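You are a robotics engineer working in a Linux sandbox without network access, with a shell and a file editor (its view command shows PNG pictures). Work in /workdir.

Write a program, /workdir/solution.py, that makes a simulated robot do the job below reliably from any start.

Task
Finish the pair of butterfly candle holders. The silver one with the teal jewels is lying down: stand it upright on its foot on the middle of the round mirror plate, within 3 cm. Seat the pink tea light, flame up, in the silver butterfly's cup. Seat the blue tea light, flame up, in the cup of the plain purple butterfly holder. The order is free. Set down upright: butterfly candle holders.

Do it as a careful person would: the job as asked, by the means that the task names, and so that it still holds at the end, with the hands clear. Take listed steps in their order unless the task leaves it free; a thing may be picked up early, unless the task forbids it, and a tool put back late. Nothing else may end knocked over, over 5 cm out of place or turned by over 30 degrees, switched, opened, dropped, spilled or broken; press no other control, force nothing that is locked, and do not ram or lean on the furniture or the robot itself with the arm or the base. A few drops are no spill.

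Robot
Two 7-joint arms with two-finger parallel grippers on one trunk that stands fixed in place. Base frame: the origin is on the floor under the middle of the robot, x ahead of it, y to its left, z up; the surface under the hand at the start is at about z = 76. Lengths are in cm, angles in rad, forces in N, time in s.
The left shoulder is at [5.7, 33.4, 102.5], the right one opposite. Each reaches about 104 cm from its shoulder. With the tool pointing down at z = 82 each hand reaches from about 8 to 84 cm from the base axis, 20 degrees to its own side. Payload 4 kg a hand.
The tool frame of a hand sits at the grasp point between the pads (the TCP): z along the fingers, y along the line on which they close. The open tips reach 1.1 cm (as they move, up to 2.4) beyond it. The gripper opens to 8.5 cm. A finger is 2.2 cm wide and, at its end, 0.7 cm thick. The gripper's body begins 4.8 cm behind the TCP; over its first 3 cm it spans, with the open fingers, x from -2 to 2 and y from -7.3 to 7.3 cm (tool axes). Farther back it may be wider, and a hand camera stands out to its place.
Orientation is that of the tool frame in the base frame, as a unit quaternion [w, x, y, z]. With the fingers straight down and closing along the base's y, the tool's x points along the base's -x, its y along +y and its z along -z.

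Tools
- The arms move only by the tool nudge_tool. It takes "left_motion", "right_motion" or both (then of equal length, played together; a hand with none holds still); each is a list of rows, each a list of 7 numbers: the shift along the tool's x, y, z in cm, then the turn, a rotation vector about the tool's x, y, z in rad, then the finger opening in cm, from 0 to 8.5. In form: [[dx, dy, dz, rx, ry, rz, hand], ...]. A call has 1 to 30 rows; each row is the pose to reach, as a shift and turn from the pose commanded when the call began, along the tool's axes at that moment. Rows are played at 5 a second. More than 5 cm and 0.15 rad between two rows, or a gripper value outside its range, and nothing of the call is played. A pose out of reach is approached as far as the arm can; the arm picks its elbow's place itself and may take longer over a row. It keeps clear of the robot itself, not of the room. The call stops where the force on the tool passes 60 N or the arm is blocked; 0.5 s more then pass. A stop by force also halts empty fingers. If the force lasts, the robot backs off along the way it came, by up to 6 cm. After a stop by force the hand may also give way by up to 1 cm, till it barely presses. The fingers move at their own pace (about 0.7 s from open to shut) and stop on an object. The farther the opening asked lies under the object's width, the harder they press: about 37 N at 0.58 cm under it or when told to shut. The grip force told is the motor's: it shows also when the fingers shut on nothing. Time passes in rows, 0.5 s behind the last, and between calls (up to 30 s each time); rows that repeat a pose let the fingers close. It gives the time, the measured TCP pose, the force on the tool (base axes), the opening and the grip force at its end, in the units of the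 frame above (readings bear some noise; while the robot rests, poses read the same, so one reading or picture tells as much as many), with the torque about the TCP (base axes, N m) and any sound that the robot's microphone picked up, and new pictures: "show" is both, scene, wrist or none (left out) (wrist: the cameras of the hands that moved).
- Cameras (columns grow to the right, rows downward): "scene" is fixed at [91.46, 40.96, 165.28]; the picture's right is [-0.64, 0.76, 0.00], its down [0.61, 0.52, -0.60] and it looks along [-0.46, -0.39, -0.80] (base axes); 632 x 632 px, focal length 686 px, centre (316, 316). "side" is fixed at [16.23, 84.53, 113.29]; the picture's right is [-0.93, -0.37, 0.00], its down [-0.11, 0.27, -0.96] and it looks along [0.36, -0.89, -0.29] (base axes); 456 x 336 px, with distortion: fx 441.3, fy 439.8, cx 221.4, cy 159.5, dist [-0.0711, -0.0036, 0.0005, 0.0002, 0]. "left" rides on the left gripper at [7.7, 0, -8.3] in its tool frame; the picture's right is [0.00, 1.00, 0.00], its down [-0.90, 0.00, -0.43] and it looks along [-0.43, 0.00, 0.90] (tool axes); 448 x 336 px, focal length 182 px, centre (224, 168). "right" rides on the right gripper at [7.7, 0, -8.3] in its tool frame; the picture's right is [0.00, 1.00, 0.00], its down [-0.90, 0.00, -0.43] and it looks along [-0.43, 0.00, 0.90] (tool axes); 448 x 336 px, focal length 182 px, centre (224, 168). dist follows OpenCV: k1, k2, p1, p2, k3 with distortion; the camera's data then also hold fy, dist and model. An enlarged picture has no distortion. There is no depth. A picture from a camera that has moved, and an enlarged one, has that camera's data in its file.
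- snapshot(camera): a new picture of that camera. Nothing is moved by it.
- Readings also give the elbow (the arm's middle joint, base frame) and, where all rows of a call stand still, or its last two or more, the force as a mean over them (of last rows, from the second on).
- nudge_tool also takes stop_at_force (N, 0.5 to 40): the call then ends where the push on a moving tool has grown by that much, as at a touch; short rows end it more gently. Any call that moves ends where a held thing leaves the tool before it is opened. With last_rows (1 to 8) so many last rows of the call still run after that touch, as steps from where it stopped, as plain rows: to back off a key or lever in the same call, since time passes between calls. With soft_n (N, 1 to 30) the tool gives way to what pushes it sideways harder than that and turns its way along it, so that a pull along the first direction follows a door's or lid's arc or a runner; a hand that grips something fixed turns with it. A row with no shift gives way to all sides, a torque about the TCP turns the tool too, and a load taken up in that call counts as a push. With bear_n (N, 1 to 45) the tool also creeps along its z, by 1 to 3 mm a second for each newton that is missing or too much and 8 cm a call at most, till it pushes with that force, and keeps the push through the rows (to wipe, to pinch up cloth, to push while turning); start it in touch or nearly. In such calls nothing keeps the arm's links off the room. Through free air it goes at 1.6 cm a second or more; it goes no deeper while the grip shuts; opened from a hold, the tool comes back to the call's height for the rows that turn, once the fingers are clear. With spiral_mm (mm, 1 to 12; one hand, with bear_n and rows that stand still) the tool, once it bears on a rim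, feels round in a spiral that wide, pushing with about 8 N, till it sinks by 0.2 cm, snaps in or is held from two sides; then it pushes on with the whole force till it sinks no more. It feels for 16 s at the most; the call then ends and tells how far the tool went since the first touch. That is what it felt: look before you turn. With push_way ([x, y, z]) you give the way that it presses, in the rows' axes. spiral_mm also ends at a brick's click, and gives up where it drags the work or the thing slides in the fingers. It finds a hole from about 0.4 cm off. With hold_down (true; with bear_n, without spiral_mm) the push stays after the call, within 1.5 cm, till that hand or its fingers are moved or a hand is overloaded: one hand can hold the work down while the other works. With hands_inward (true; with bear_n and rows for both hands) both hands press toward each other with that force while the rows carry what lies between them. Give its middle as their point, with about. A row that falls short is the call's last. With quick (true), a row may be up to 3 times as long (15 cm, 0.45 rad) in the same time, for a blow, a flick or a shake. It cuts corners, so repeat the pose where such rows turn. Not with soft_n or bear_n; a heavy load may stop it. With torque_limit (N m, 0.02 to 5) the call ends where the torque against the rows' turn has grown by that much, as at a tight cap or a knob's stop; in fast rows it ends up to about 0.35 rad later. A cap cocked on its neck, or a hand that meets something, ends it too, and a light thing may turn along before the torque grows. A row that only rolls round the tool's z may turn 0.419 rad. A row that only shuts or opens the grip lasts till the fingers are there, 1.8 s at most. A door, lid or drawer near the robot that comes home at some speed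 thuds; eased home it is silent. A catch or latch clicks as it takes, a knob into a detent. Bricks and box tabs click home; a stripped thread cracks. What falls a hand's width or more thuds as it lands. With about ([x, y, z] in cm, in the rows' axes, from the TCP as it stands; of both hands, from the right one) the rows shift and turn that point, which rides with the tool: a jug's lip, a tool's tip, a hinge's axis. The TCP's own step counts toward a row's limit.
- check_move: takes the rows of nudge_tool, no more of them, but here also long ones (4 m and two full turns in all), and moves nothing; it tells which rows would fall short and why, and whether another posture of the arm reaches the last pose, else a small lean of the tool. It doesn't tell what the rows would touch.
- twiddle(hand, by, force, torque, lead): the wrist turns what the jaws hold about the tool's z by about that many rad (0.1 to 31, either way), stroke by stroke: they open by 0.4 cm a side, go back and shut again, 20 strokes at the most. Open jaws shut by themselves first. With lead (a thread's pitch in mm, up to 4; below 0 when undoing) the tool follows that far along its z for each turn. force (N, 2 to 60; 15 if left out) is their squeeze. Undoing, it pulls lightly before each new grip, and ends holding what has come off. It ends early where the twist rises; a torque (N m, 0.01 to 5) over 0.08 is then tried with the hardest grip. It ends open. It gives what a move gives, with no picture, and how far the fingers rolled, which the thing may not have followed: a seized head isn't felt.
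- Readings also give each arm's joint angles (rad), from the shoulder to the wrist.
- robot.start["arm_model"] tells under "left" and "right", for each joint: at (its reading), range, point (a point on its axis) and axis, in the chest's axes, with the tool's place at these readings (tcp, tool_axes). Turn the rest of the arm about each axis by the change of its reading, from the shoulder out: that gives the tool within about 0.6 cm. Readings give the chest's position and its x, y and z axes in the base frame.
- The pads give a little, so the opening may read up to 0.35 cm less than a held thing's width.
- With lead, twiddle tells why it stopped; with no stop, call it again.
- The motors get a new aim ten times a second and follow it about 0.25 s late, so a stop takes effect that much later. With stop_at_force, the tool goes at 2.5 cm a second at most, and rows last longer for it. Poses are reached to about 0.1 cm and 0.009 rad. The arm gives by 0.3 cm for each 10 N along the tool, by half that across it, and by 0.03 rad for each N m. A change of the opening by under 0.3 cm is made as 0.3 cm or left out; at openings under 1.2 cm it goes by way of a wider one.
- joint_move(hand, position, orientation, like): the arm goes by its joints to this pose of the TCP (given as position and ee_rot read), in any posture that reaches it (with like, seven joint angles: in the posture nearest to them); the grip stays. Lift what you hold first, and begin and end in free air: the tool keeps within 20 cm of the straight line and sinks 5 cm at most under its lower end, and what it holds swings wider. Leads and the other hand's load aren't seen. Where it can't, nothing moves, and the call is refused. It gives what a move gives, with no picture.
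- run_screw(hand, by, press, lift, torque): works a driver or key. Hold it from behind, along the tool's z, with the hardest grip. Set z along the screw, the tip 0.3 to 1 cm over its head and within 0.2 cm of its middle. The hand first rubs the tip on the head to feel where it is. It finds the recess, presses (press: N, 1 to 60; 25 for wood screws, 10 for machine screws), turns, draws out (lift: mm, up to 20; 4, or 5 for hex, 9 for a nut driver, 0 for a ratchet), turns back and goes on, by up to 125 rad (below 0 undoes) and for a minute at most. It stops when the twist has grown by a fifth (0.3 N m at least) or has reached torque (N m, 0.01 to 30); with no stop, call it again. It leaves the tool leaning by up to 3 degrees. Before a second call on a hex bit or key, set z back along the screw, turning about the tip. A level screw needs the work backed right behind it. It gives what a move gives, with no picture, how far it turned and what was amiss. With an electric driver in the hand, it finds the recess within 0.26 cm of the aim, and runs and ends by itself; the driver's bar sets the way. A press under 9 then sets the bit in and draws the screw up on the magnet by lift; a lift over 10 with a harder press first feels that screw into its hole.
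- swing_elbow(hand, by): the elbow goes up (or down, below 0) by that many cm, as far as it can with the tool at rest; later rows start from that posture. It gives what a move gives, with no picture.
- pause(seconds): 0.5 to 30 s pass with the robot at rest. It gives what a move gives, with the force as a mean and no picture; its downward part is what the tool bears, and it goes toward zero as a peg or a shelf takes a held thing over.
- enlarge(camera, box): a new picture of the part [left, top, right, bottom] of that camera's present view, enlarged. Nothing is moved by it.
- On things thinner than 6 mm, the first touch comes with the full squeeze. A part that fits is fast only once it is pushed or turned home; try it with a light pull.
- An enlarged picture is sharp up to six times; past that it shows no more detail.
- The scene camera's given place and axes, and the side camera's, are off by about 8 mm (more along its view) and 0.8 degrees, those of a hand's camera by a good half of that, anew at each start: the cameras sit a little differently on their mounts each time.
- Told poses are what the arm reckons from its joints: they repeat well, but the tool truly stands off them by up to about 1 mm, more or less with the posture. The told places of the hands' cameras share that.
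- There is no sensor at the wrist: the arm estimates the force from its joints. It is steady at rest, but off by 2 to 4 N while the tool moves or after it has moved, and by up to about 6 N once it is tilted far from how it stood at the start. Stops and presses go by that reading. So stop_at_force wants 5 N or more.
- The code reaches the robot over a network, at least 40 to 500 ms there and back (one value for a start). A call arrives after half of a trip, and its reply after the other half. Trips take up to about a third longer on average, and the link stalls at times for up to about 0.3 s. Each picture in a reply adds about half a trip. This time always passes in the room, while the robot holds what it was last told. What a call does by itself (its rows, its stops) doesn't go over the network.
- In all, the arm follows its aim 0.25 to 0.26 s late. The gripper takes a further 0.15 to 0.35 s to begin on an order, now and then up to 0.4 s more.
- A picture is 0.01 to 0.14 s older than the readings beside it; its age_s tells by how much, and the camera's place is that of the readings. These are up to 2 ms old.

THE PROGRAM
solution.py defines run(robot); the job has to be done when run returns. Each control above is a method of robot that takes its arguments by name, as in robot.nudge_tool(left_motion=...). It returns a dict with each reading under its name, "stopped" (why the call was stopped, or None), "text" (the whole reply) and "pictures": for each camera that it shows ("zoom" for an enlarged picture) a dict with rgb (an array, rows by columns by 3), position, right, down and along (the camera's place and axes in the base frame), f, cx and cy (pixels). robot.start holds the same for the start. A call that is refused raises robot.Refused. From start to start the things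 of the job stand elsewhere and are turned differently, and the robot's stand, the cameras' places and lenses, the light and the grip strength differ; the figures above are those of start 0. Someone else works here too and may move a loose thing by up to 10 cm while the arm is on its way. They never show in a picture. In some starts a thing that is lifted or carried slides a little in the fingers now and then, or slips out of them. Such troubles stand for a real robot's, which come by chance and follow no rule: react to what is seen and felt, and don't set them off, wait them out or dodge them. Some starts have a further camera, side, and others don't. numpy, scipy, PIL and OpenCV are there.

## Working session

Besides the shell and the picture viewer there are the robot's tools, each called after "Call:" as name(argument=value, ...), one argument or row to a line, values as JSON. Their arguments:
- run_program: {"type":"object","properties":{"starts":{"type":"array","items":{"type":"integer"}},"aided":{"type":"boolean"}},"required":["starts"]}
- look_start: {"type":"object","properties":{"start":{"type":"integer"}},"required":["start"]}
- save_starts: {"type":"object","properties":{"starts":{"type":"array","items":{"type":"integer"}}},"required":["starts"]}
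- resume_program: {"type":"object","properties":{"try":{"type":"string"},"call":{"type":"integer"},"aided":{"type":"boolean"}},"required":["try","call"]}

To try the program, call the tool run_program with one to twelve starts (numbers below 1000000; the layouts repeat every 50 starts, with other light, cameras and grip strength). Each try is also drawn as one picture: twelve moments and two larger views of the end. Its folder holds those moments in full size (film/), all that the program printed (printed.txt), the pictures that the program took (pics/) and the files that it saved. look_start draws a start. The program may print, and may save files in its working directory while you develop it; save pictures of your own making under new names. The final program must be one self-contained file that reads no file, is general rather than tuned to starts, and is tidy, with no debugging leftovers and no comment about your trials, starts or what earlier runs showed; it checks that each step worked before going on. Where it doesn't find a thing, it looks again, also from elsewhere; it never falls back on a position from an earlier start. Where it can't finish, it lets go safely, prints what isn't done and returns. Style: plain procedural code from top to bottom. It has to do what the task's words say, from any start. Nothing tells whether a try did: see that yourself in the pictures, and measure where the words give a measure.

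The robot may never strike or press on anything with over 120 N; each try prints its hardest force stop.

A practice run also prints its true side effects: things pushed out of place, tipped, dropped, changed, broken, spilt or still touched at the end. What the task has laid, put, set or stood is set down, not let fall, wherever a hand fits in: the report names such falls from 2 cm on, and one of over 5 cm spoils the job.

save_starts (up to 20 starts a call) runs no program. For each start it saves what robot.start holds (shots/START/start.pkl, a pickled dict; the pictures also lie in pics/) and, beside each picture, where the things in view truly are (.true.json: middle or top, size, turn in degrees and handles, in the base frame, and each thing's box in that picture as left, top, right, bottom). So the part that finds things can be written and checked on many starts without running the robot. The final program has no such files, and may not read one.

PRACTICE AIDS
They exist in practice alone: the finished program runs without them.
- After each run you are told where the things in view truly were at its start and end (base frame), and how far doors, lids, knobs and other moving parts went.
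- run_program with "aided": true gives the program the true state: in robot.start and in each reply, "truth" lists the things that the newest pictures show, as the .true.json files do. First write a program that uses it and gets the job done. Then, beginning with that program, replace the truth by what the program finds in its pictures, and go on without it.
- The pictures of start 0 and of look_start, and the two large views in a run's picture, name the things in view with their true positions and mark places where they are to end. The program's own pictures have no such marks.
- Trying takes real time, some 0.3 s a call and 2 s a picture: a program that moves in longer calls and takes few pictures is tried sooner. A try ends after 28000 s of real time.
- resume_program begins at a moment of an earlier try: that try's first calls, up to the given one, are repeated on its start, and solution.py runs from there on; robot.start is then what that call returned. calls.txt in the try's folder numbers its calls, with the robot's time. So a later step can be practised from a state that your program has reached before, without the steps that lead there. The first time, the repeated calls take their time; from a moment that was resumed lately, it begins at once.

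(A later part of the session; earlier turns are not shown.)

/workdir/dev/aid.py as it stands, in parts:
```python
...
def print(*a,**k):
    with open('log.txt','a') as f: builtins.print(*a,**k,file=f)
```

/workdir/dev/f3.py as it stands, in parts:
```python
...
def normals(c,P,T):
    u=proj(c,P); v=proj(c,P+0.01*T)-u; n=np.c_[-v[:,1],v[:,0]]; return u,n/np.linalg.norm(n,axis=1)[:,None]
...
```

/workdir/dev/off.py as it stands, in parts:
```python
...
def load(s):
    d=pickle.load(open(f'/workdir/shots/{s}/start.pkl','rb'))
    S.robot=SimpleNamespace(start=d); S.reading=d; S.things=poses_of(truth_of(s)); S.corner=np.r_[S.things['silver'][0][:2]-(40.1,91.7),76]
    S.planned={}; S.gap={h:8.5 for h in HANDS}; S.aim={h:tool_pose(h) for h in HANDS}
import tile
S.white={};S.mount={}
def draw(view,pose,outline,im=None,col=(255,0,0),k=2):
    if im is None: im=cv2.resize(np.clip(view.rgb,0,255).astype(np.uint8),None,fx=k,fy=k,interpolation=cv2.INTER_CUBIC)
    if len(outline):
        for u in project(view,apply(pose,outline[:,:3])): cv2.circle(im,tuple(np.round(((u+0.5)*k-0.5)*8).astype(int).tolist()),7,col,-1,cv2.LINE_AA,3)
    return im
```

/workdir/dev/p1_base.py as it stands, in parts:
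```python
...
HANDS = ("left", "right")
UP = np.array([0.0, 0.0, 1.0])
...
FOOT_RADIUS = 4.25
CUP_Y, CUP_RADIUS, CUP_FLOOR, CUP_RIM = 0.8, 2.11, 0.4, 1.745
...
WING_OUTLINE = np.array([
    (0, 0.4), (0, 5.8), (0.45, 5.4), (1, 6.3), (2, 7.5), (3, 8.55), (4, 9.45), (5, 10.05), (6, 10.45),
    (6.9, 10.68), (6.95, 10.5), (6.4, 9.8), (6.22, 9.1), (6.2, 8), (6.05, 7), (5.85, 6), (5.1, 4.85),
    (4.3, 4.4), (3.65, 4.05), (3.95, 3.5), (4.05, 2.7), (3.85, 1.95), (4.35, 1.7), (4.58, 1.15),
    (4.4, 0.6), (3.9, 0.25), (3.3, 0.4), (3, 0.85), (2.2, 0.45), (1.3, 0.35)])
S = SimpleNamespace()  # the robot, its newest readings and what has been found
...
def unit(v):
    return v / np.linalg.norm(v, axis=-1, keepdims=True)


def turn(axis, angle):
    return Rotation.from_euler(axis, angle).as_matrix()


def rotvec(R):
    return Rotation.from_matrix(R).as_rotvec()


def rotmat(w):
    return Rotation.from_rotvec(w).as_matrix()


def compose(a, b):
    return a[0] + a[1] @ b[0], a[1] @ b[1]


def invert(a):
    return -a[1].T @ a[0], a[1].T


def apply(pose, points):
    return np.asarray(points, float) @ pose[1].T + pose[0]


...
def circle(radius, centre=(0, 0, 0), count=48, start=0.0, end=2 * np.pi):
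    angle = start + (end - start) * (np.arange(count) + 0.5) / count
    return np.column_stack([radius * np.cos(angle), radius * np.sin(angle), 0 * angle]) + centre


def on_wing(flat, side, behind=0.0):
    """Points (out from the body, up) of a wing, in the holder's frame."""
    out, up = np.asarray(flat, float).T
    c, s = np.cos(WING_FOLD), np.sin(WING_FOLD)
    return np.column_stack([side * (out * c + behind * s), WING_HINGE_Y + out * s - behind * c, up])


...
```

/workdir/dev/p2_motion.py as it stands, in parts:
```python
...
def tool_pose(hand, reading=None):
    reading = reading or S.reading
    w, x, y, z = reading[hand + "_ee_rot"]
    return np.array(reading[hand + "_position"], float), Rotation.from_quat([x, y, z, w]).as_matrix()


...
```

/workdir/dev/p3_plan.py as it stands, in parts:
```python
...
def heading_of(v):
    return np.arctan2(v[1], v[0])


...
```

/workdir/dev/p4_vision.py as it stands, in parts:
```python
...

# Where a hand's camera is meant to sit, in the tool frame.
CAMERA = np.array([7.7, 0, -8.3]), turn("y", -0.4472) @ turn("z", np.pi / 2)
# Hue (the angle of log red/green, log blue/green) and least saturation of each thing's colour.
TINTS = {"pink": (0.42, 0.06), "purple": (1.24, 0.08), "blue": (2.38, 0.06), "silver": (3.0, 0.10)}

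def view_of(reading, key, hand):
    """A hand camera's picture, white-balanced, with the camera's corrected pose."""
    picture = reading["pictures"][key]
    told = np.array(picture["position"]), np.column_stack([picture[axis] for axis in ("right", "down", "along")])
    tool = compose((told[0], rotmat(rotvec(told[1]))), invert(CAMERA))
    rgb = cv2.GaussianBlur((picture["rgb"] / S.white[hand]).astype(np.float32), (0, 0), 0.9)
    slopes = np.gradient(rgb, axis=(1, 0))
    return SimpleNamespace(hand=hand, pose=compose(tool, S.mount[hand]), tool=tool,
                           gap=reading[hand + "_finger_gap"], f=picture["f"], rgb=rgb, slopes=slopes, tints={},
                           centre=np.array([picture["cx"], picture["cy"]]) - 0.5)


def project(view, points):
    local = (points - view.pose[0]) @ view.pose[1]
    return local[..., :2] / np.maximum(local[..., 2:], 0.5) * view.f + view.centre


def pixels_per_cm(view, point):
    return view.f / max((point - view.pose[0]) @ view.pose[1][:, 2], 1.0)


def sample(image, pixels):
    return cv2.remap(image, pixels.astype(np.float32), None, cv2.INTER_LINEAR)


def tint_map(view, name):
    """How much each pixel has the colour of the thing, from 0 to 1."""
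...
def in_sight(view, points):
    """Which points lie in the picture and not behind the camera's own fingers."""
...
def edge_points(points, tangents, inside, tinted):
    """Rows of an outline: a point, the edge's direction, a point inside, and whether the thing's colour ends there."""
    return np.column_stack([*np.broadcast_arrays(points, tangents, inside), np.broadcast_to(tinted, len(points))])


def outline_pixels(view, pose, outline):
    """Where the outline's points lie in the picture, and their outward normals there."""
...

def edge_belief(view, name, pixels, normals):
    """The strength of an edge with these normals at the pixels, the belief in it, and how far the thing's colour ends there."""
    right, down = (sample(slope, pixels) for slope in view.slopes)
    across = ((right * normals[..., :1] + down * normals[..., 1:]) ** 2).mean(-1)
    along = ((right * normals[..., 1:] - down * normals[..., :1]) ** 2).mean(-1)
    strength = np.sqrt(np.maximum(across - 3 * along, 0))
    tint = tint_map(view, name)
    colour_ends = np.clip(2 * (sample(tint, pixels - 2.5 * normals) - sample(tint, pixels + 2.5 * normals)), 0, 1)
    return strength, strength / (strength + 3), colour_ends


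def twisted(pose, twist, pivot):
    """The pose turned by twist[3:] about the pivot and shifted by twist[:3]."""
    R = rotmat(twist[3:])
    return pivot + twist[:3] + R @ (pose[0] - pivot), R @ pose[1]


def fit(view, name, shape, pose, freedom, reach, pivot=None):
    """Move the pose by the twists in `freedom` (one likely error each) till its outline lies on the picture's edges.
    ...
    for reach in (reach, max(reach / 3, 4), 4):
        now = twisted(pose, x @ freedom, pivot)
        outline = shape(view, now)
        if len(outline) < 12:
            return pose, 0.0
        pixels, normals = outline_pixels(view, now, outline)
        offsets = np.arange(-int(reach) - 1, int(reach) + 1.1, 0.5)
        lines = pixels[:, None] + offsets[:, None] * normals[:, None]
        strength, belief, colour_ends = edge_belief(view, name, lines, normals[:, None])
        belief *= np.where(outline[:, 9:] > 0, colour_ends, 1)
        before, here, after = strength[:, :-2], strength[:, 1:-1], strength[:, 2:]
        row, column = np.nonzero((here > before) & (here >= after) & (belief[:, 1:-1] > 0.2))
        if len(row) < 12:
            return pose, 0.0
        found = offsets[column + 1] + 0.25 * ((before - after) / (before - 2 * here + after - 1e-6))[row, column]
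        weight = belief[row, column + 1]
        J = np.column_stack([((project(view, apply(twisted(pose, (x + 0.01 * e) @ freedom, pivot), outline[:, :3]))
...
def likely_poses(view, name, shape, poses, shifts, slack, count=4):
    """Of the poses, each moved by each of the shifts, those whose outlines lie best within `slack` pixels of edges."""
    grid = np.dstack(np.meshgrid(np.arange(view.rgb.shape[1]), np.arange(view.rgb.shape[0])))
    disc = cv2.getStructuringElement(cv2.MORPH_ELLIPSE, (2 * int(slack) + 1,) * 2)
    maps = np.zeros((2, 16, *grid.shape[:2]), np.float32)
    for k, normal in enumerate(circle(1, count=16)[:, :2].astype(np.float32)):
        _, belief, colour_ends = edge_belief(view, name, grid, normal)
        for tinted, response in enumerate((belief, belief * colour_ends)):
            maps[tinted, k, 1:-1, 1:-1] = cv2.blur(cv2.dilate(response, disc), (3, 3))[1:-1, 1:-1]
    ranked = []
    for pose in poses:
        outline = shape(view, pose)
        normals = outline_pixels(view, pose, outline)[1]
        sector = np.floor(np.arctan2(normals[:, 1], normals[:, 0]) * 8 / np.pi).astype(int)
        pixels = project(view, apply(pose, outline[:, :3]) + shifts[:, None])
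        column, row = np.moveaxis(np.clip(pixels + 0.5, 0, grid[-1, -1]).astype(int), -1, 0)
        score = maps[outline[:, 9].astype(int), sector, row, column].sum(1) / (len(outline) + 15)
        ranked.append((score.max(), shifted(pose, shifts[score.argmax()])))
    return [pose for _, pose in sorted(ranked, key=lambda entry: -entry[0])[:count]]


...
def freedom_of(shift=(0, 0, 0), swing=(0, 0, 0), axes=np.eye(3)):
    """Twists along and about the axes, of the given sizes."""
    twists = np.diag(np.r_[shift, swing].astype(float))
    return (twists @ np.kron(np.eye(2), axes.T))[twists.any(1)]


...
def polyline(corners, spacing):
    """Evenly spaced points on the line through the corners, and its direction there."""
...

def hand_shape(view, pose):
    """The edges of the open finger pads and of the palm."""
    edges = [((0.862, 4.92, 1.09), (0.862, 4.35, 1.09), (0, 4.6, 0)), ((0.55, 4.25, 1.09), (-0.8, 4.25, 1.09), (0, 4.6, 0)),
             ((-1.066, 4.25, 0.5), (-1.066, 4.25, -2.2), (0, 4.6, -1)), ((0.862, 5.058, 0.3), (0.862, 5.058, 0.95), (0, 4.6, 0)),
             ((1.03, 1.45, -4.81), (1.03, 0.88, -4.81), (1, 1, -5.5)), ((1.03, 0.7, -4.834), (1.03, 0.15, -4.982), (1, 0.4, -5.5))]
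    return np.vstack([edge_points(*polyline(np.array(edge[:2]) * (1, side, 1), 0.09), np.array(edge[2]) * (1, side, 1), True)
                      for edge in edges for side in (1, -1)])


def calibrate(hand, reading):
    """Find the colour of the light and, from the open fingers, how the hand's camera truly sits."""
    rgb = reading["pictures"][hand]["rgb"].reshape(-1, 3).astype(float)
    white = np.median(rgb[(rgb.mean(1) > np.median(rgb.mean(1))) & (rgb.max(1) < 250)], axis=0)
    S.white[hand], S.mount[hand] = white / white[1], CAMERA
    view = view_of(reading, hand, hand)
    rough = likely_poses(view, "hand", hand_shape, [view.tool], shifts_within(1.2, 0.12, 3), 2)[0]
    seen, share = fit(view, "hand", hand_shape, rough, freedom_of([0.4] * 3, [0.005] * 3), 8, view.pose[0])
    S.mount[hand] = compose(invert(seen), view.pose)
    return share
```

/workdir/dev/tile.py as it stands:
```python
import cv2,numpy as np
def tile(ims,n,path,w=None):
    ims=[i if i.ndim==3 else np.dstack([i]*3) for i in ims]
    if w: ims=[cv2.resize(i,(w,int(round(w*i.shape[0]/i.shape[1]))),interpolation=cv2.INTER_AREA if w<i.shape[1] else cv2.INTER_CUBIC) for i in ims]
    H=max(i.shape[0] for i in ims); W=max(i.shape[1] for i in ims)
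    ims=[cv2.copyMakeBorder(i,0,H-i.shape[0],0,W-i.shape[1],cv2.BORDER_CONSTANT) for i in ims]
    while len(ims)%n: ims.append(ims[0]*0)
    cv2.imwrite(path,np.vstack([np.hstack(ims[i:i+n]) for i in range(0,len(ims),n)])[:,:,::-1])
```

View /workdir/dev/a.png

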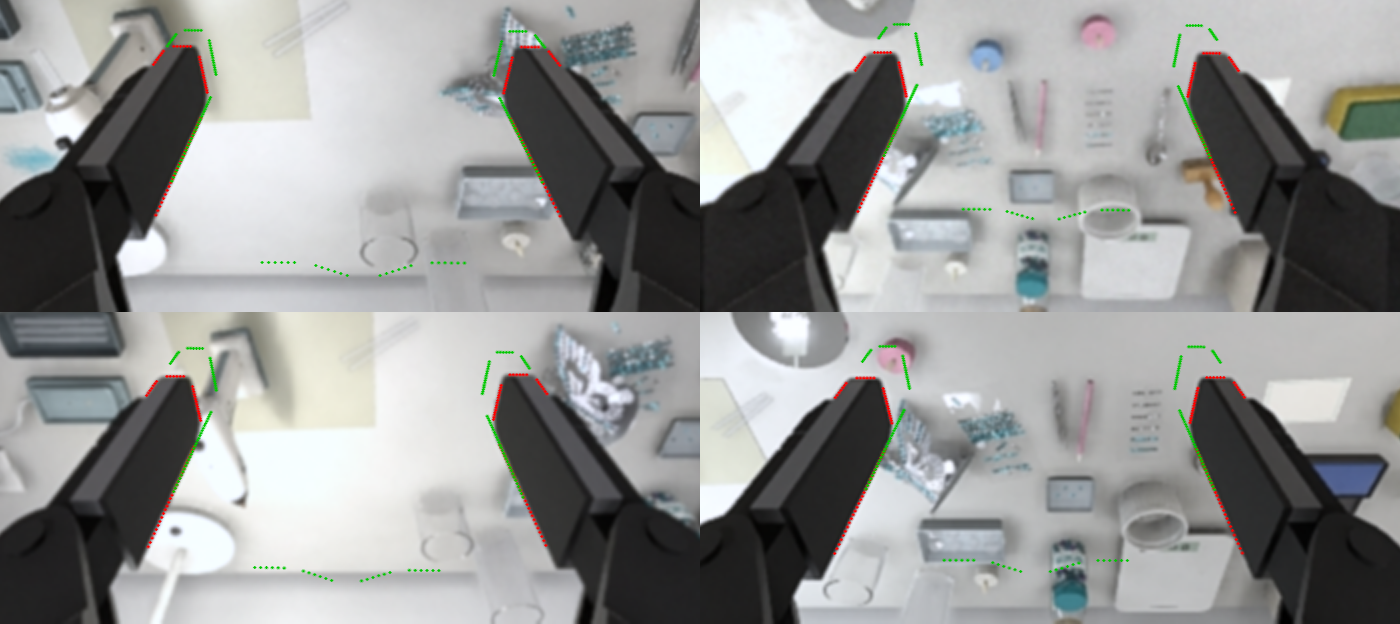

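```bash
cd /workdir/dev; sed -i 's/shifts_within(1.2, 0.12, 3), 2)\[0\]/shifts_within(2.2, 0.16, 3), 3)[0]/; s/freedom_of(\[0.4\] \* 3, \[0.005\] \* 3), 8/freedom_of([0.4] * 3, [0.005] * 3), 9/' p4_vision.py; python3 - <<'EOF'
s=open('p4_vision.py').read()
s=s.replace('''def hand_shape(''','''def lathe(profile, eye, count, tinted):
    """The visible edges of a convex body of revolution round the z axis; the profile is (radius, height) going up."""
    radius, height = np.transpose(profile)
    out, up = np.diff(height), -np.diff(radius)
    ring, inside = circle(1, count=count), (0, 0, (height[0] + height[-1]) / 2)
    facing = out[:, None] * (ring @ eye - radius[:-1, None]) + (up * (eye[2] - height[:-1]))[:, None] > 0
    parts = []
    for k in range(1, len(profile) - 1):
        seen = ring[facing[k - 1] | facing[k]]
        border = (facing[k - 1] != facing[k])[facing[k - 1] | facing[k]]
        parts.append(edge_points(radius[k] * seen + height[k] * UP, np.cross(UP, seen), inside, border & tinted))
    for k in np.nonzero(out > 0.25)[0]:
        cosine = (radius[k] - up[k] * (eye[2] - height[k]) / out[k]) / np.hypot(*eye[:2])
        for side in (1, -1) if abs(cosine) < 1 else ():
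            ends = [(radius[i], 0, height[i]) for i in (k, k + 1)] @ turn("z", heading_of(eye) + side * np.arccos(cosine)).T
            parts.append(edge_points(*polyline(ends, 0.2), inside, tinted))
    return np.vstack(parts)


def hand_shape(''')
open('p4_vision.py','w').write(s)
EOF
cat >> off.py <<'EOF'
def logs(pattern):
    for d in sorted(glob.glob('/workdir/runs/'+pattern)):
        try: L=pickle.load(open(d+'/log.pkl','rb'))
        except Exception: continue
        def rd(e): return {'pictures':{e['hand']:e['pic']},e['hand']+'_finger_gap':e['gap']}
        for e in L:
            if e['tag']=='startfingers': calibrate(e['hand'],rd(e))
        for i,e in enumerate(L):
            if 'hand' in e: yield d.split('/')[-1]+'/%d'%i,e['tag'],(lambda e=e:view_of(rd(e),e['hand'],e['hand'])),e['truth']
EOF
cat > v4.py <<'EOF'
exec(open('off.py').read())
o=[]
for n,tag,V,tr in logs('010_start[27]'):
    if n.endswith('7/7') or n.endswith('2/8') or n.endswith('2/10') or n.endswith('7/32'):
        v=V(); im=np.clip(255*(v.rgb/255)**0.8,0,255).astype(np.uint8); print(n,tag,v.f); o.append(im)
tile.tile(o,2,'a.png',896)
EOF
python3 v4.py
```

```text
010_start2/8 gripped_blue 686.8
010_start2/10 cup_purple 638.5
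010_start7/7 near_blue 851.3
010_start7/32 cup_silver 638.5
```

View /workdir/dev/a.png

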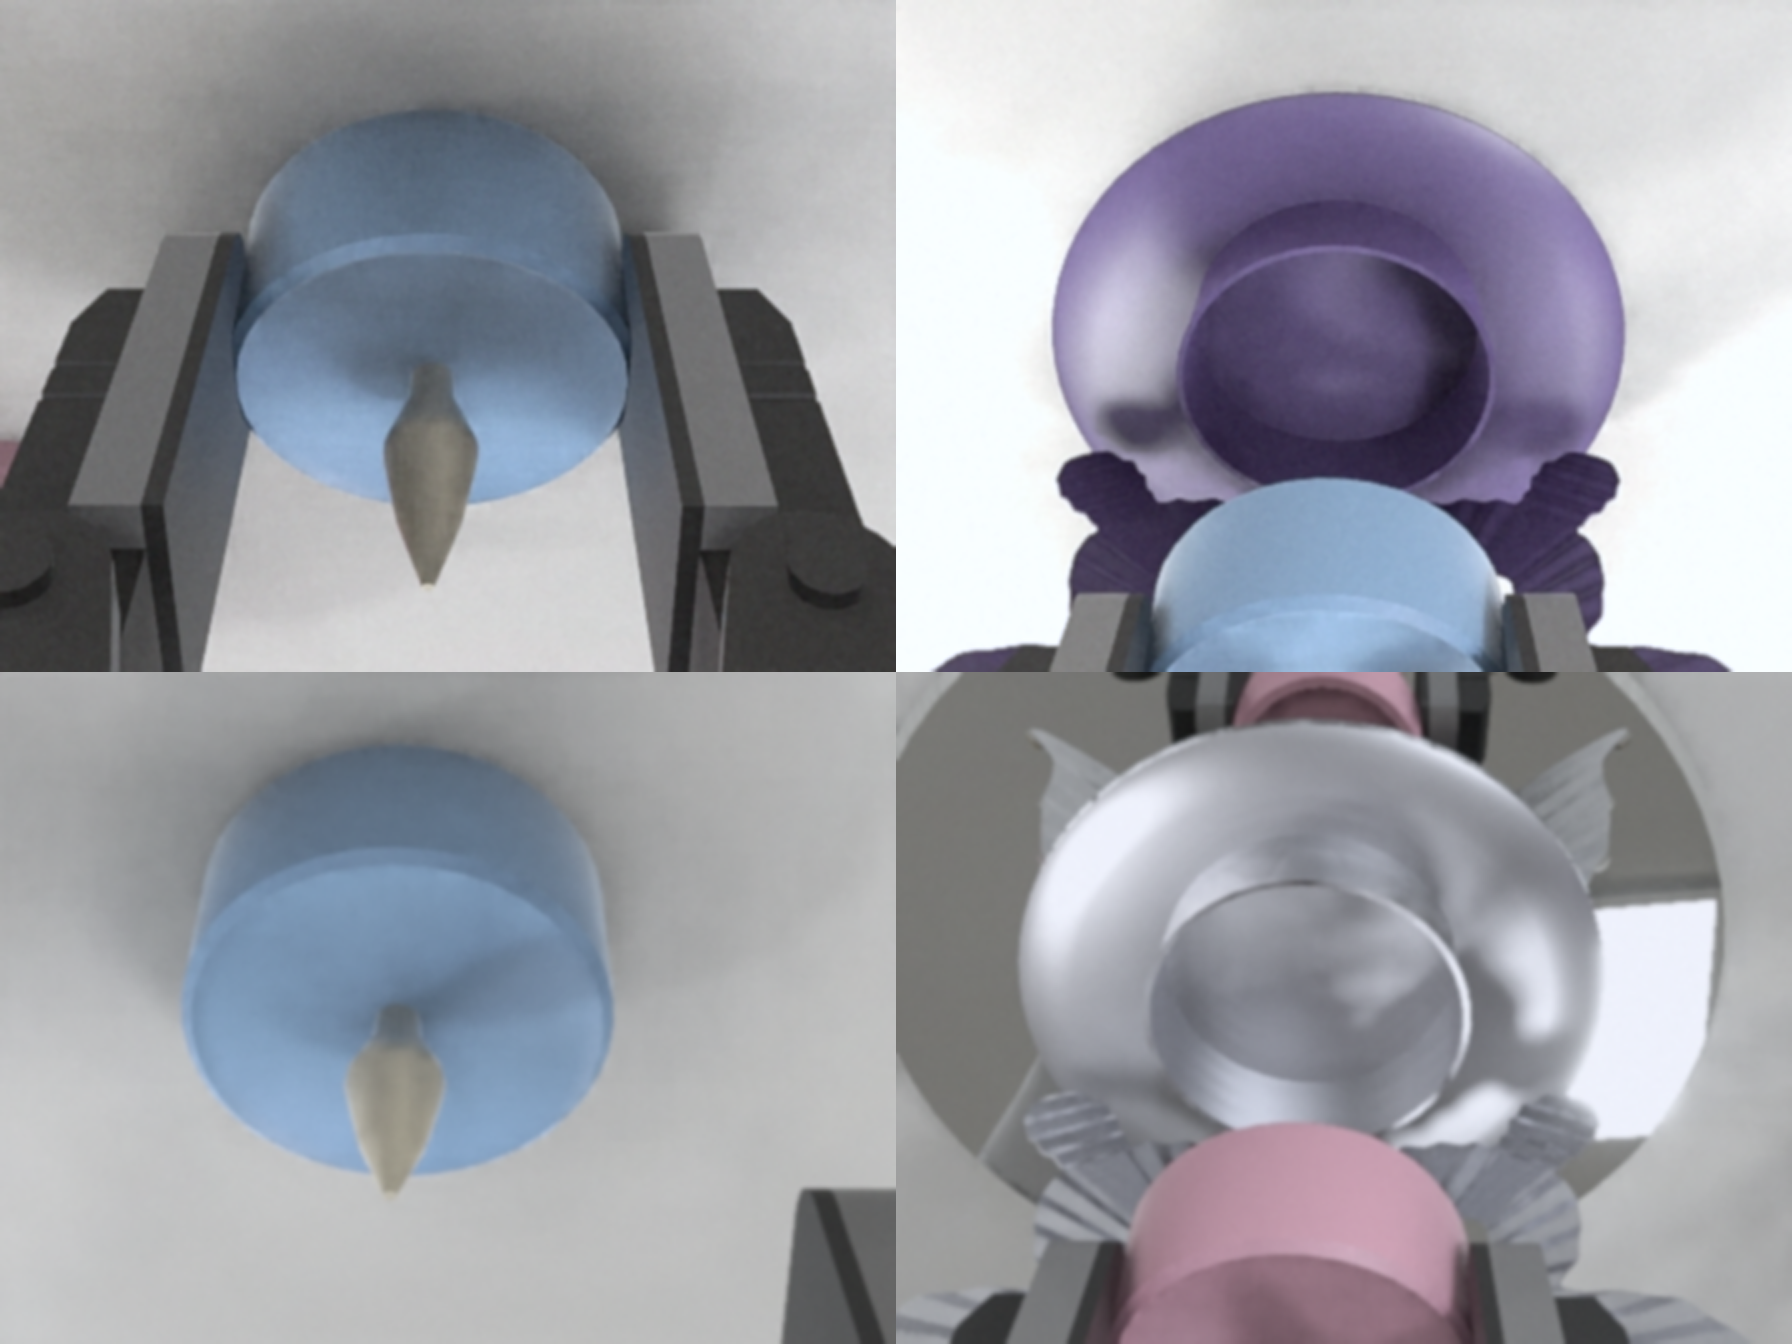

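```bash
cd /workdir/dev; cat >> off.py <<'EOF'
def tune(obs,make,P,sig,rounds=6,width=1.0):
    """obs: list of [view,name,pose0,freedom]; make(P)->shape"""
    P=np.array(P,float); P0=P.copy(); sig=np.array(sig,float); m=len(P); xs=[]
    for v,name,pose,fr in obs:
        p,q=fit(v,name,make(P),pose,fr,12); w=rotvec(p[1]@pose[1].T); xs.append(np.linalg.lstsq(fr.T,np.r_[p[0]-pose[0],w],rcond=None)[0])
    for it in range(rounds):
        H=np.diag(1/sig**2); g=(P0-P)/sig**2; keep=[]; tot=[]
        for (v,name,pose,fr),x in zip(obs,xs):
            now=twisted(pose,x@fr,pose[0]); ol=make(P)(v,now); u,n=outline_pixels(v,now,ol); off=np.arange(-5,5.1,0.5)
            st,be,ce=edge_belief(v,name,u[:,None]+off[:,None]*n[:,None],n[:,None]); be*=np.where(ol[:,9:]>0,ce,1)
            b,h,a=st[:,:-2],st[:,1:-1],st[:,2:]; r,c=np.nonzero((h>b)&(h>=a)&(be[:,1:-1]>0.2)); f=off[c+1]+0.25*((b-a)/(b-2*h+a-1e-6))[r,c]
            w=be[r,c+1]*np.exp(-0.5*(f/(width*(2 if it<rounds//2 else 1)))**2); tot.append(w.sum()/len(ol))
            Jx=np.column_stack([((project(v,apply(twisted(pose,(x+0.01*e)@fr,pose[0]),ol[:,:3]))-u)*n).sum(1)/0.01 for e in np.eye(len(x))])[r]
            cols=[]
            for e in np.eye(m):
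                for d in (1e-4,-1e-4,1e-6):
                    o2=make(P+d*e)(v,now)
                    if len(o2)==len(ol): break
                cols.append(((project(v,apply(now,o2[:,:3]))-u)*n).sum(1)/d if len(o2)==len(ol) else 0*u[:,0])
            Jp=np.column_stack(cols)[r]; A=np.linalg.inv(Jx.T@(w[:,None]*Jx)+np.eye(len(x))); B=Jx.T@(w[:,None]*Jp); gx=Jx.T@(w*f)-x
            H+=Jp.T@(w[:,None]*Jp)-B.T@A@B; g+=Jp.T@(w*f)-B.T@A@gx; keep.append((A,B,gx))
        dP=np.linalg.solve(H,g); P+=dP
        for x,(A,B,gx) in zip(xs,keep): x+=A@(gx-B@dP)
    print('P',P.round(3).tolist(),'\nsd',np.sqrt(np.diag(np.linalg.inv(H))).round(3).tolist(),'share',np.percentile(tot,[0,50,100]))
    return P,[twisted(pose,x@fr,pose[0]) for (v,name,pose,fr),x in zip(obs,xs)]
EOF
cat > v5.py <<'EOF'
exec(open('off.py').read())
def make(P):
    rb,hb,R,h1,r2,h2,s1,a,rf,b,rc,c,rt,zt=P
    def shape(v,pose):
        eye=apply(invert(pose),v.pose[0])
        o=np.vstack([lathe([(0,0),(rb,0),(R,hb),(R,h1),(r2,h2),(0,h2)],eye,72,True),lathe([(s1,a),(rf,b),(rc,c),(rt,zt),(0,zt)],eye,12,False)])
        return o[in_sight(v,apply(pose,o[:,:3]))]
    return shape
obs=[];N=[]
for n,tag,V,tr in logs('010_*'):
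    if tag[:-5] in('hoverzoom','near','gripped') and tag[-4:] in('blue','pink'):
        v=V(); name=tag[-4:]
        if name not in tr or not in_sight(v,apply(tr[name],[0,0,1.8])): continue
        obs.append([v,name,(np.r_[tr[name][0][:2],76],np.eye(3)),freedom_of([0.15,0.15,0.07])]); N.append((n,tag))
print(len(obs))
P,ps=tune(obs,make,[1.85,0.05,1.9,1.55,1.8,1.7,0.2,2.15,0.42,2.6,0.33,3.1,0.07,3.7],[0.01,0.01,0.1]+[0.2]*11,14)
E=np.array([p[0]-o[2][0] for p,o in zip(ps,obs)]); 
for h in HANDS:
  for t in ('hoverzoom','near','gripped'):
    k=[i for i,o in enumerate(obs) if o[0].hand==h and N[i][1].startswith(t)]; e=np.array([obs[i][0].tool[1].T@E[i] for i in k]); print(h,t,len(k),e.mean(0),e.std(0))
tile.tile([draw(o[0],p,make(P)(o[0],p)) for o,p in list(zip(obs,ps))[:4]],2,'a.png',700)
EOF
python3 v5.py
```

```text
41
P [1.85, 0.044, 1.893, 1.607, 1.792, 1.724, 0.2, 2.15, 0.427, 2.377, 0.299, 3.002, 0.051, 3.677] 
sd [0.01, 0.009, 0.002, 0.009, 0.002, 0.009, 0.2, 0.2, 0.001, 0.009, 0.002, 0.011, 0.001, 0.008] share [0.29 0.53 0.65]
left hoverzoom 8 [ 0.08 -0.06  0.03] [0.04 0.03 0.03]
left near 8 [ 0.05 -0.07  0.05] [0.04 0.02 0.03]
left gripped 8 [-0.06 -0.05  0.18] [0.09 0.04 0.07]
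right hoverzoom 7 [-0.12  0.02 -0.13] [0.06 0.03 0.05]
right near 5 [-0.12  0.03 -0.1 ] [0.07 0.02 0.04]
right gripped 5 [-0.18  0.04 -0.04] [0.07 0.04 0.06]
```

View /workdir/dev/a.png

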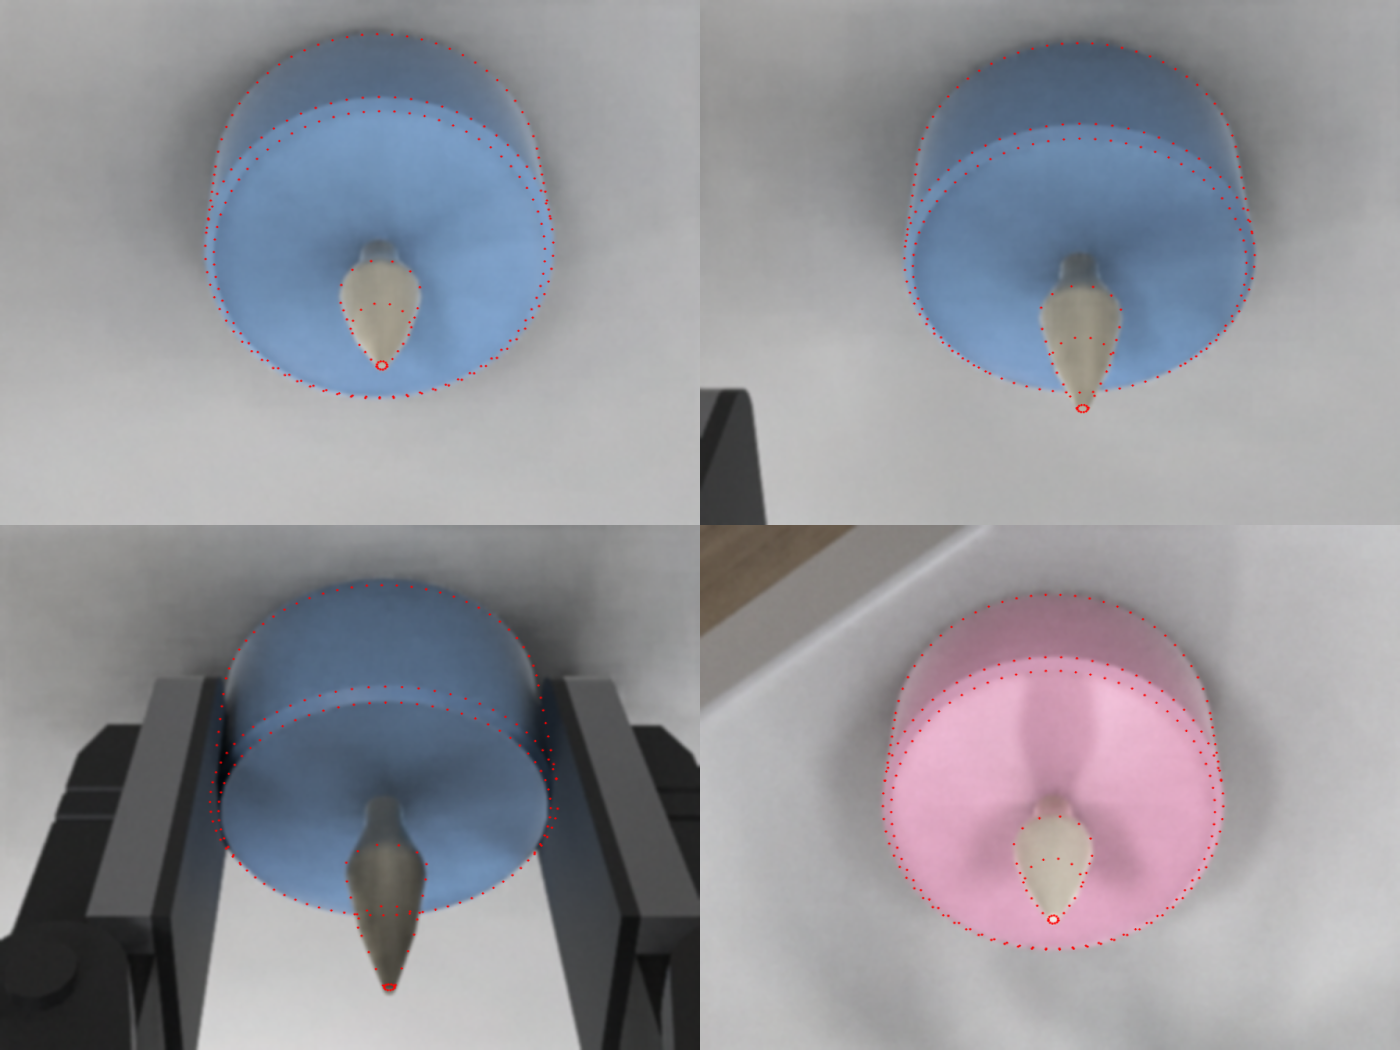

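```bash
cd /workdir/dev; python3 - <<'EOF'
s=open('p4_vision.py').read()
a=s.index("# Where a hand's camera is meant"); b=s.index("# Hue (the")
s=s[:a]+s[b:]
a=s.index('def view_of'); b=s.index('def project')
s=s[:a]+'''def told_pose(picture):
    axes = np.column_stack([picture[axis] for axis in ("right", "down", "along")])
    return np.array(picture["position"], float), rotmat(rotvec(axes))


def view_of(reading, key, hand):
    """A hand camera's picture, white-balanced, with the camera's corrected pose."""
    picture, camera = reading["pictures"][key], S.cameras[hand]
    tool = compose(told_pose(picture), invert(camera.told))
    rgb = cv2.GaussianBlur((picture["rgb"] / camera.white).astype(np.float32), (0, 0), 0.9)
    return SimpleNamespace(hand=hand, pose=compose(tool, camera.mount), tool=tool, gap=reading[hand + "_finger_gap"],
                           f=picture["f"], centre=np.array([picture["cx"], picture["cy"]]) - 0.5,
                           rgb=rgb, slopes=np.gradient(rgb, axis=(1, 0)), tints={})


'''+s[b:]
a=s.index('    S.white[hand], S.mount[hand] = white'); b=s.index('    view = view_of(reading, hand, hand)')
s=s[:a]+'''    told = compose(invert(tool_pose(hand, reading)), told_pose(reading["pictures"][hand]))
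    S.cameras[hand] = SimpleNamespace(white=white / white[1], told=told, mount=told)
'''+s[b:]
s=s.replace("S.mount[hand] = compose(invert(seen), view.pose)","S.cameras[hand].mount = compose(invert(seen), view.pose)")
s=s.replace('def edge_belief(view, name, pixels, normals):','def edge_belief(view, name, pixels, normals, place):')
s=s.replace('''    tint = tint_map(view, name)
    colour_ends = np.clip(2 * (sample(tint, pixels - 2.5 * normals) - sample(tint, pixels + 2.5 * normals)), 0, 1)
''','''    tint, aside = tint_map(view, name), max(2.0, 0.16 * pixels_per_cm(view, place)) * normals
    colour_ends = np.clip(2 * (sample(tint, pixels - aside) - sample(tint, pixels + aside)), 0, 1)
''')
s=s.replace("edge_belief(view, name, lines, normals[:, None])","edge_belief(view, name, lines, normals[:, None], now[0])").replace("edge_belief(view, name, grid, normal)","edge_belief(view, name, grid, normal, poses[0][0])")
s=s.replace('def lathe(profile, eye, count, tinted):','def lathe(profile, eye, count, tinted, creases=True):')
s=s.replace('''        seen = ring[facing[k - 1] | facing[k]]
        border = (facing[k - 1] != facing[k])[facing[k - 1] | facing[k]]
        parts.append(edge_points(radius[k] * seen + height[k] * UP, np.cross(UP, seen), inside, border & tinted))
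''','''        border = facing[k - 1] != facing[k]
        edge = edge_points(radius[k] * ring + height[k] * UP, np.cross(UP, ring), inside, border & tinted)
        parts.append(edge[border | facing[k] & creases])
''')
open('p4_vision.py','w').write(s)
s=open('off.py').read()
s=s.replace("S.white={};S.mount={}","S.cameras={}").replace("n[:,None]); be*=","n[:,None],now[0]); be*=")
s=s.replace("def rd(e): return {'pictures':{e['hand']:e['pic']},e['hand']+'_finger_gap':e['gap']}","def rd(e): h=e['hand']; return {'pictures':{h:e['pic']},h+'_finger_gap':e['gap'],h+'_position':e['tool'][0],h+'_ee_rot':np.roll(Rotation.from_matrix(e['tool'][1]).as_quat(),1)}")
open('off.py','w').write(s)
EOF
cat > v6.py <<'EOF'
exec(open('off.py').read())
import p1x
EOF
cat > v6.py <<'EOF'
exec(open('off.py').read())
def make(P):
    Rf,zf,cy,ri,ro,zr,zb,hy,fold,dz,sc=P
    def shape(v,pose):
        global WING_HINGE_Y,WING_FOLD
        WING_HINGE_Y,WING_FOLD=hy,fold
        eye=apply(invert(pose),v.pose[0]); ring=circle(1,count=72); t=np.cross(UP,ring); c=np.array([0,cy,0]); pur=v.name=='purple'
        parts=[edge_points(Rf*ring+zf*UP,t,(0,0,0),pur)[ring[:,1]>-0.4],edge_points(ri*ring+c+zr*UP,t,c,False),edge_points(ro*ring+c+zr*UP,t,c,False)]
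        if not v.full: parts.append(edge_points(ri*ring+c+zb*UP,t,c,False)[ring@unit(eye*(1,1,0))<-0.5])
        f,d=polyline(WING_OUTLINE[2:-1],0.3); f=f*(sc,1)+(0,dz)
        for s in (1,-1): parts.append(edge_points(on_wing(f,s),on_wing(f+d,s)-on_wing(f,s),on_wing(f+0.3*d[:,::-1]*(1,-1),s),pur))
        o=np.vstack(parts); return o[in_sight(v,apply(pose,o[:,:3]))]
    return shape
for name in ('purple','silver'):
    obs=[];N=[]
    for n,tag,V,tr in logs('010_*'):
        if tag in('cup_'+name,'close_'+name,'seated_'+name,'after_'+{'purple':'blue','silver':'pink'}[name]):
            v=V(); v.name=name; v.full=not tag.startswith('cup')
            if name not in tr or tr[name][0][2]>77 or (tag.startswith('after') and np.linalg.norm(tr[name][0]-v.tool[0])>20): continue
            obs.append([v,name,(np.r_[tr[name][0][:2],76.3 if name=='silver' else 76],tr[name][1]),freedom_of([0.12,0.12,0.06],[0.003,0.003,0.02])]); N.append((n,tag))
    print(len(obs))
    P,ps=tune(obs,make,[4.25,0.05,0.8,2.06,2.16,1.745,0.4,-3.08,0.419,0,1],[0.2]*8+[0.05,0.1,0.02],14)
    E=np.array([np.r_[o[0].tool[1].T@(p[0]-o[2][0]),np.degrees(rotvec(p[1]@o[2][1].T)[2])] for p,o in zip(ps,obs)]); print(E.mean(0),E.std(0))
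    ims=(ims if name=='silver' else [])+[draw(o[0],p,make(P)(o[0],p)) for o,p in list(zip(obs,ps))[:3]]
tile.tile(ims,3,'a.png',640)
EOF
python3 v6.py
```

```text
20
P [4.228, 0.047, 0.793, 2.051, 2.051, 1.755, 0.339, -3.134, 0.424, 0.03, 0.996] 
sd [0.007, 0.031, 0.007, 0.004, 0.004, 0.028, 0.031, 0.017, 0.003, 0.027, 0.002] share [0.22 0.64 0.72]
[ 0.03 -0.   -0.01 -0.05] [0.07 0.05 0.06 0.27]
20
P [4.234, 0.014, 0.758, 2.069, 2.069, 1.666, 0.24, -3.218, 0.452, 0.089, 1.01] 
sd [0.008, 0.032, 0.013, 0.004, 0.004, 0.029, 0.031, 0.025, 0.003, 0.033, 0.002] share [0.36 0.56 0.79]
[ 0.04  0.01 -0.01  0.15] [0.09 0.05 0.06 0.43]
```

View /workdir/dev/a.png

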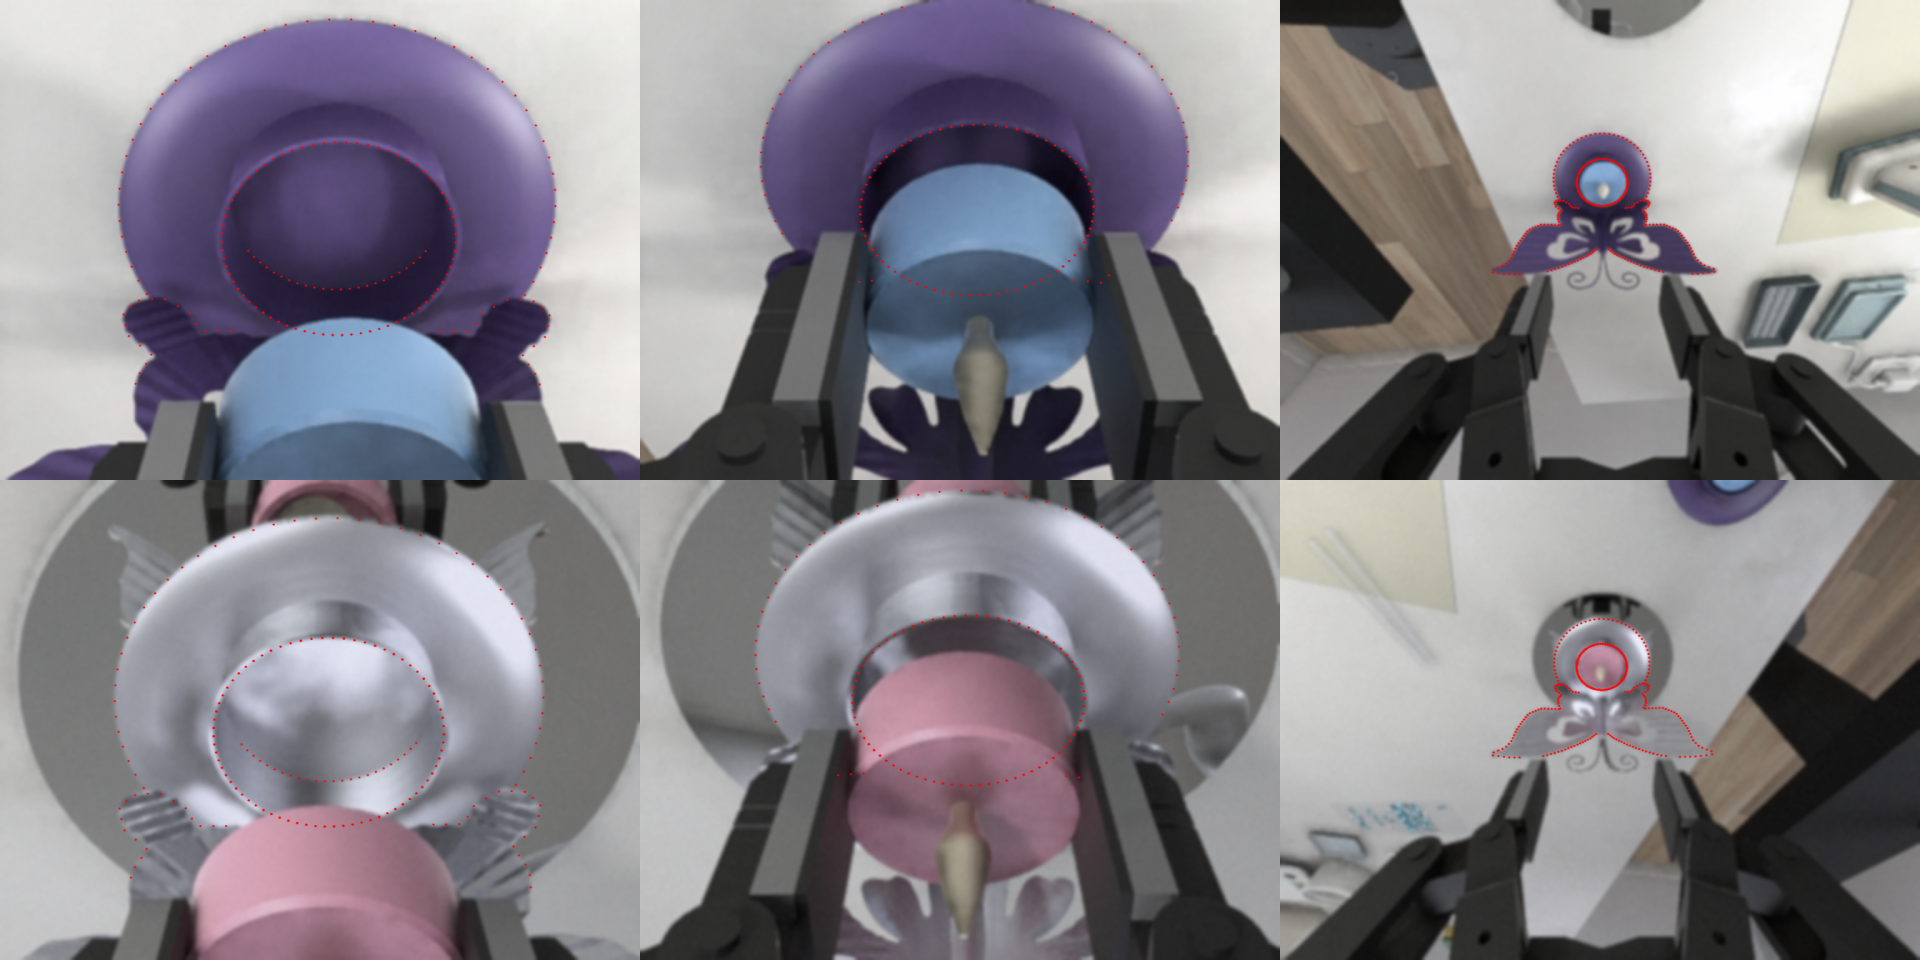

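```bash
cd /workdir/dev; sed -i 's/^FOOT_RADIUS = .*/FOOT_RADIUS = 4.23/; s/^CUP_Y, CUP_RADIUS, CUP_FLOOR, CUP_RIM = .*/CUP_Y, CUP_RADIUS, CUP_FLOOR, CUP_RIM = 0.8, 2.055, 0.35, 1.73/; s/^WING_HINGE_Y, WING_FOLD = .*/WING_HINGE_Y, WING_FOLD = -3.14, 0.43/; s/^LIGHT_RADIUS, LIGHT_HEIGHT, FLAME_HEIGHT = .*/LIGHT_RADIUS, LIGHT_HEIGHT, FLAME_HEIGHT = 1.895, 1.715, 3.68/' p1_base.py
ls ../runs; cat > v7.py <<'EOF'
exec(open('off.py').read())
import glob
for f in sorted(glob.glob('../runs/00*/shots.pkl')):
    o=pickle.load(open(f,'rb')); print(f,[(x[0],x[1],round(x[3]['f'])) for x in o])
EOF
python3 v7.py | cut -c1-700
```

```text
004_start0
005_start0
006_start0
007_start0
008_start0
009_start0
010_start0
010_start13
010_start2
010_start4
010_start7
010_start9
../runs/005_start0/shots.pkl [('P', 'right', 437), ('P', 'right', 439), ('P', 'right', 438), ('P', 'right', 439), ('P', 'right', 438), ('P', 'right', 438), ('P', 'right', 437), ('P', 'right', 475), ('J', 'left', 515), ('J', 'left', 511), ('J', 'left', 492), ('J', 'left', 492), ('J', 'left', 492), ('J', 'left', 492), ('full', 'left', 182)]
../runs/006_start0/shots.pkl [(8.5, (array([ 41.98,  28.09, 100.01]), array([[-0.91, -0.42,  0.  ],
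       [-0.42,  0.91,  0.  ],
       [-0.  ,  0.  , -1.  ]])), 182), (8.5, (array([ 42.03,  27.96, 100.  ]), array([[-0.41,  0.91,  0.  ],
       [ 0.91,  0.41, -0.  ],
       [-0.  , -0.  , -1.  ]])), 182), (7.4, (array([42.02, 27.96, 99.98]), array([[-0.42,  0.91,  0.  ],
       [ 0.91,  0.42,  0.  ],
       [ 0.  ,  0.  , -1.  ]])), 182), (3.8, (array([ 41.94,  28.02, 100.01]), array([[-0.42,  0.91,  0.  ],
       [ 0.91,  0.42,  0.  ],
       [ 0.  ,  0.  , -1.  ]])), 182), (0, (array([ 42.  ,  27.93, 100.  ]), array([[-0.42,  0.91,  0.  ],
       [ 0.91,  0.42,  0.  ],
       [ 0.  ,  0.  , -1.  ]])), 182)]
```

```bash
cd /workdir/dev; python3 - <<'EOF'
s=open('p4_vision.py').read()
s=s.replace('''def hand_shape(''','''def behind_wings(eye, points):
    """Which points, in a holder's frame, the wings hide from the eye."""
    hidden = np.zeros(len(points), bool)
    for side in (1, -1):
        hinge, out = on_wing([(0, 0), (1, 0)], side)
        normal = np.cross(out - hinge, UP)
        near, far = (eye - hinge) @ normal, (points - hinge) @ normal
        crossing = eye + (points - eye) * (near / (near - far + 1e-9))[:, None] - hinge
        flat = np.column_stack([crossing @ (out - hinge), crossing[:, 2]])
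        for i in np.nonzero((near * far < 0) & (np.abs(far) > 0.05))[0]:
            hidden[i] |= cv2.pointPolygonTest(WING_OUTLINE.astype(np.float32), tuple(flat[i]), False) > 0
    return hidden


def hand_shape(''')
open('p4_vision.py','w').write(s)
EOF
cat > v7.py <<'EOF'
exec(open('off.py').read())
def shape(v,pose):
    eye=apply(invert(pose),v.pose[0]); ring=circle(1,count=72); t=np.cross(UP,ring); c=np.array([0,CUP_Y,0])
    parts=[edge_points(FOOT_RADIUS*ring+0.04*UP,t,(0,0,0),False)]
    f,d=polyline(WING_OUTLINE[2:-1],0.25)
    for s in (1,-1): parts.append(edge_points(on_wing(f,s),on_wing(f+d,s)-on_wing(f,s),on_wing(f+0.3*d[:,::-1]*(1,-1),s),False))
    o=np.vstack(parts); return o[in_sight(v,apply(pose,o[:,:3]))&~behind_wings(eye,o[:,:3])]
load(0); calibrate('left',S.reading); obs=[]
for t,h,tp,z in pickle.load(open('../runs/005_start0/shots.pkl','rb')):
    if t=='J': obs.append((view_of({'pictures':{h:z},h+'_finger_gap':8.5},h,h),S.things['silver']))
out=[];ims=[];keep=[]
for v,p0 in obs:
    p,q=fit(v,'silver',shape,p0,freedom_of([0.2,0.2,0.1],[0.02,0.02,0.02]),10); print(q,p[0]-p0[0],np.degrees(rotvec(p[1]@p0[1].T)),p[0],p[1][:,2],p[1][:,1]); keep.append((v,p))
    ims.append(draw(v,p,shape(v,p))); row=[]
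    for s in (1,-1):
        g=np.dstack(np.meshgrid(np.arange(0,7.5,0.025),np.arange(11,0,-0.025))); u=project(v,apply(p,on_wing(g.reshape(-1,2),s,0.12))).reshape(g.shape); im=np.clip(sample(v.rgb,u),0,255).astype(np.uint8); row.append(im[:,::s*-1])
    out.append(np.hstack(row))
pickle.dump(keep,open('jew.pkl','wb'))
tile.tile(out,3,'a.png',600); tile.tile(ims,3,'b.png',600)
tile.tile([cv2.imread(f)[:,:,::-1] for f in('a.png','b.png')],1,'a.png')
EOF
python3 v7.py
```

```text
0.4973507255883607 [-0.23 -0.03  0.24] [0.01 0.13 0.2 ] [79.83 14.7  80.13] [-0.4  -0.83 -0.39] [ 0.17  0.35 -0.92]
0.4870710905305469 [-0.26 -0.05  0.19] [0.19 0.31 0.23] [79.8  14.68 80.09] [-0.4  -0.83 -0.39] [ 0.16  0.35 -0.92]
0.49232724600101296 [-0.22 -0.06  0.29] [0.1  0.47 0.28] [79.84 14.66 80.18] [-0.4  -0.83 -0.39] [ 0.16  0.35 -0.92]
0.5030597122925324 [-0.23 -0.07  0.3 ] [0.05 0.47 0.23] [79.83 14.66 80.19] [-0.4  -0.83 -0.39] [ 0.16  0.35 -0.92]
0.4842463345513767 [-0.2  -0.04  0.26] [0.08 0.4  0.27] [79.86 14.69 80.15] [-0.4  -0.83 -0.39] [ 0.16  0.35 -0.92]
0.5057063637737766 [-0.21 -0.01  0.25] [0.02 0.31 0.25] [79.85 14.71 80.14] [-0.4  -0.83 -0.39] [ 0.16  0.35 -0.92]
```

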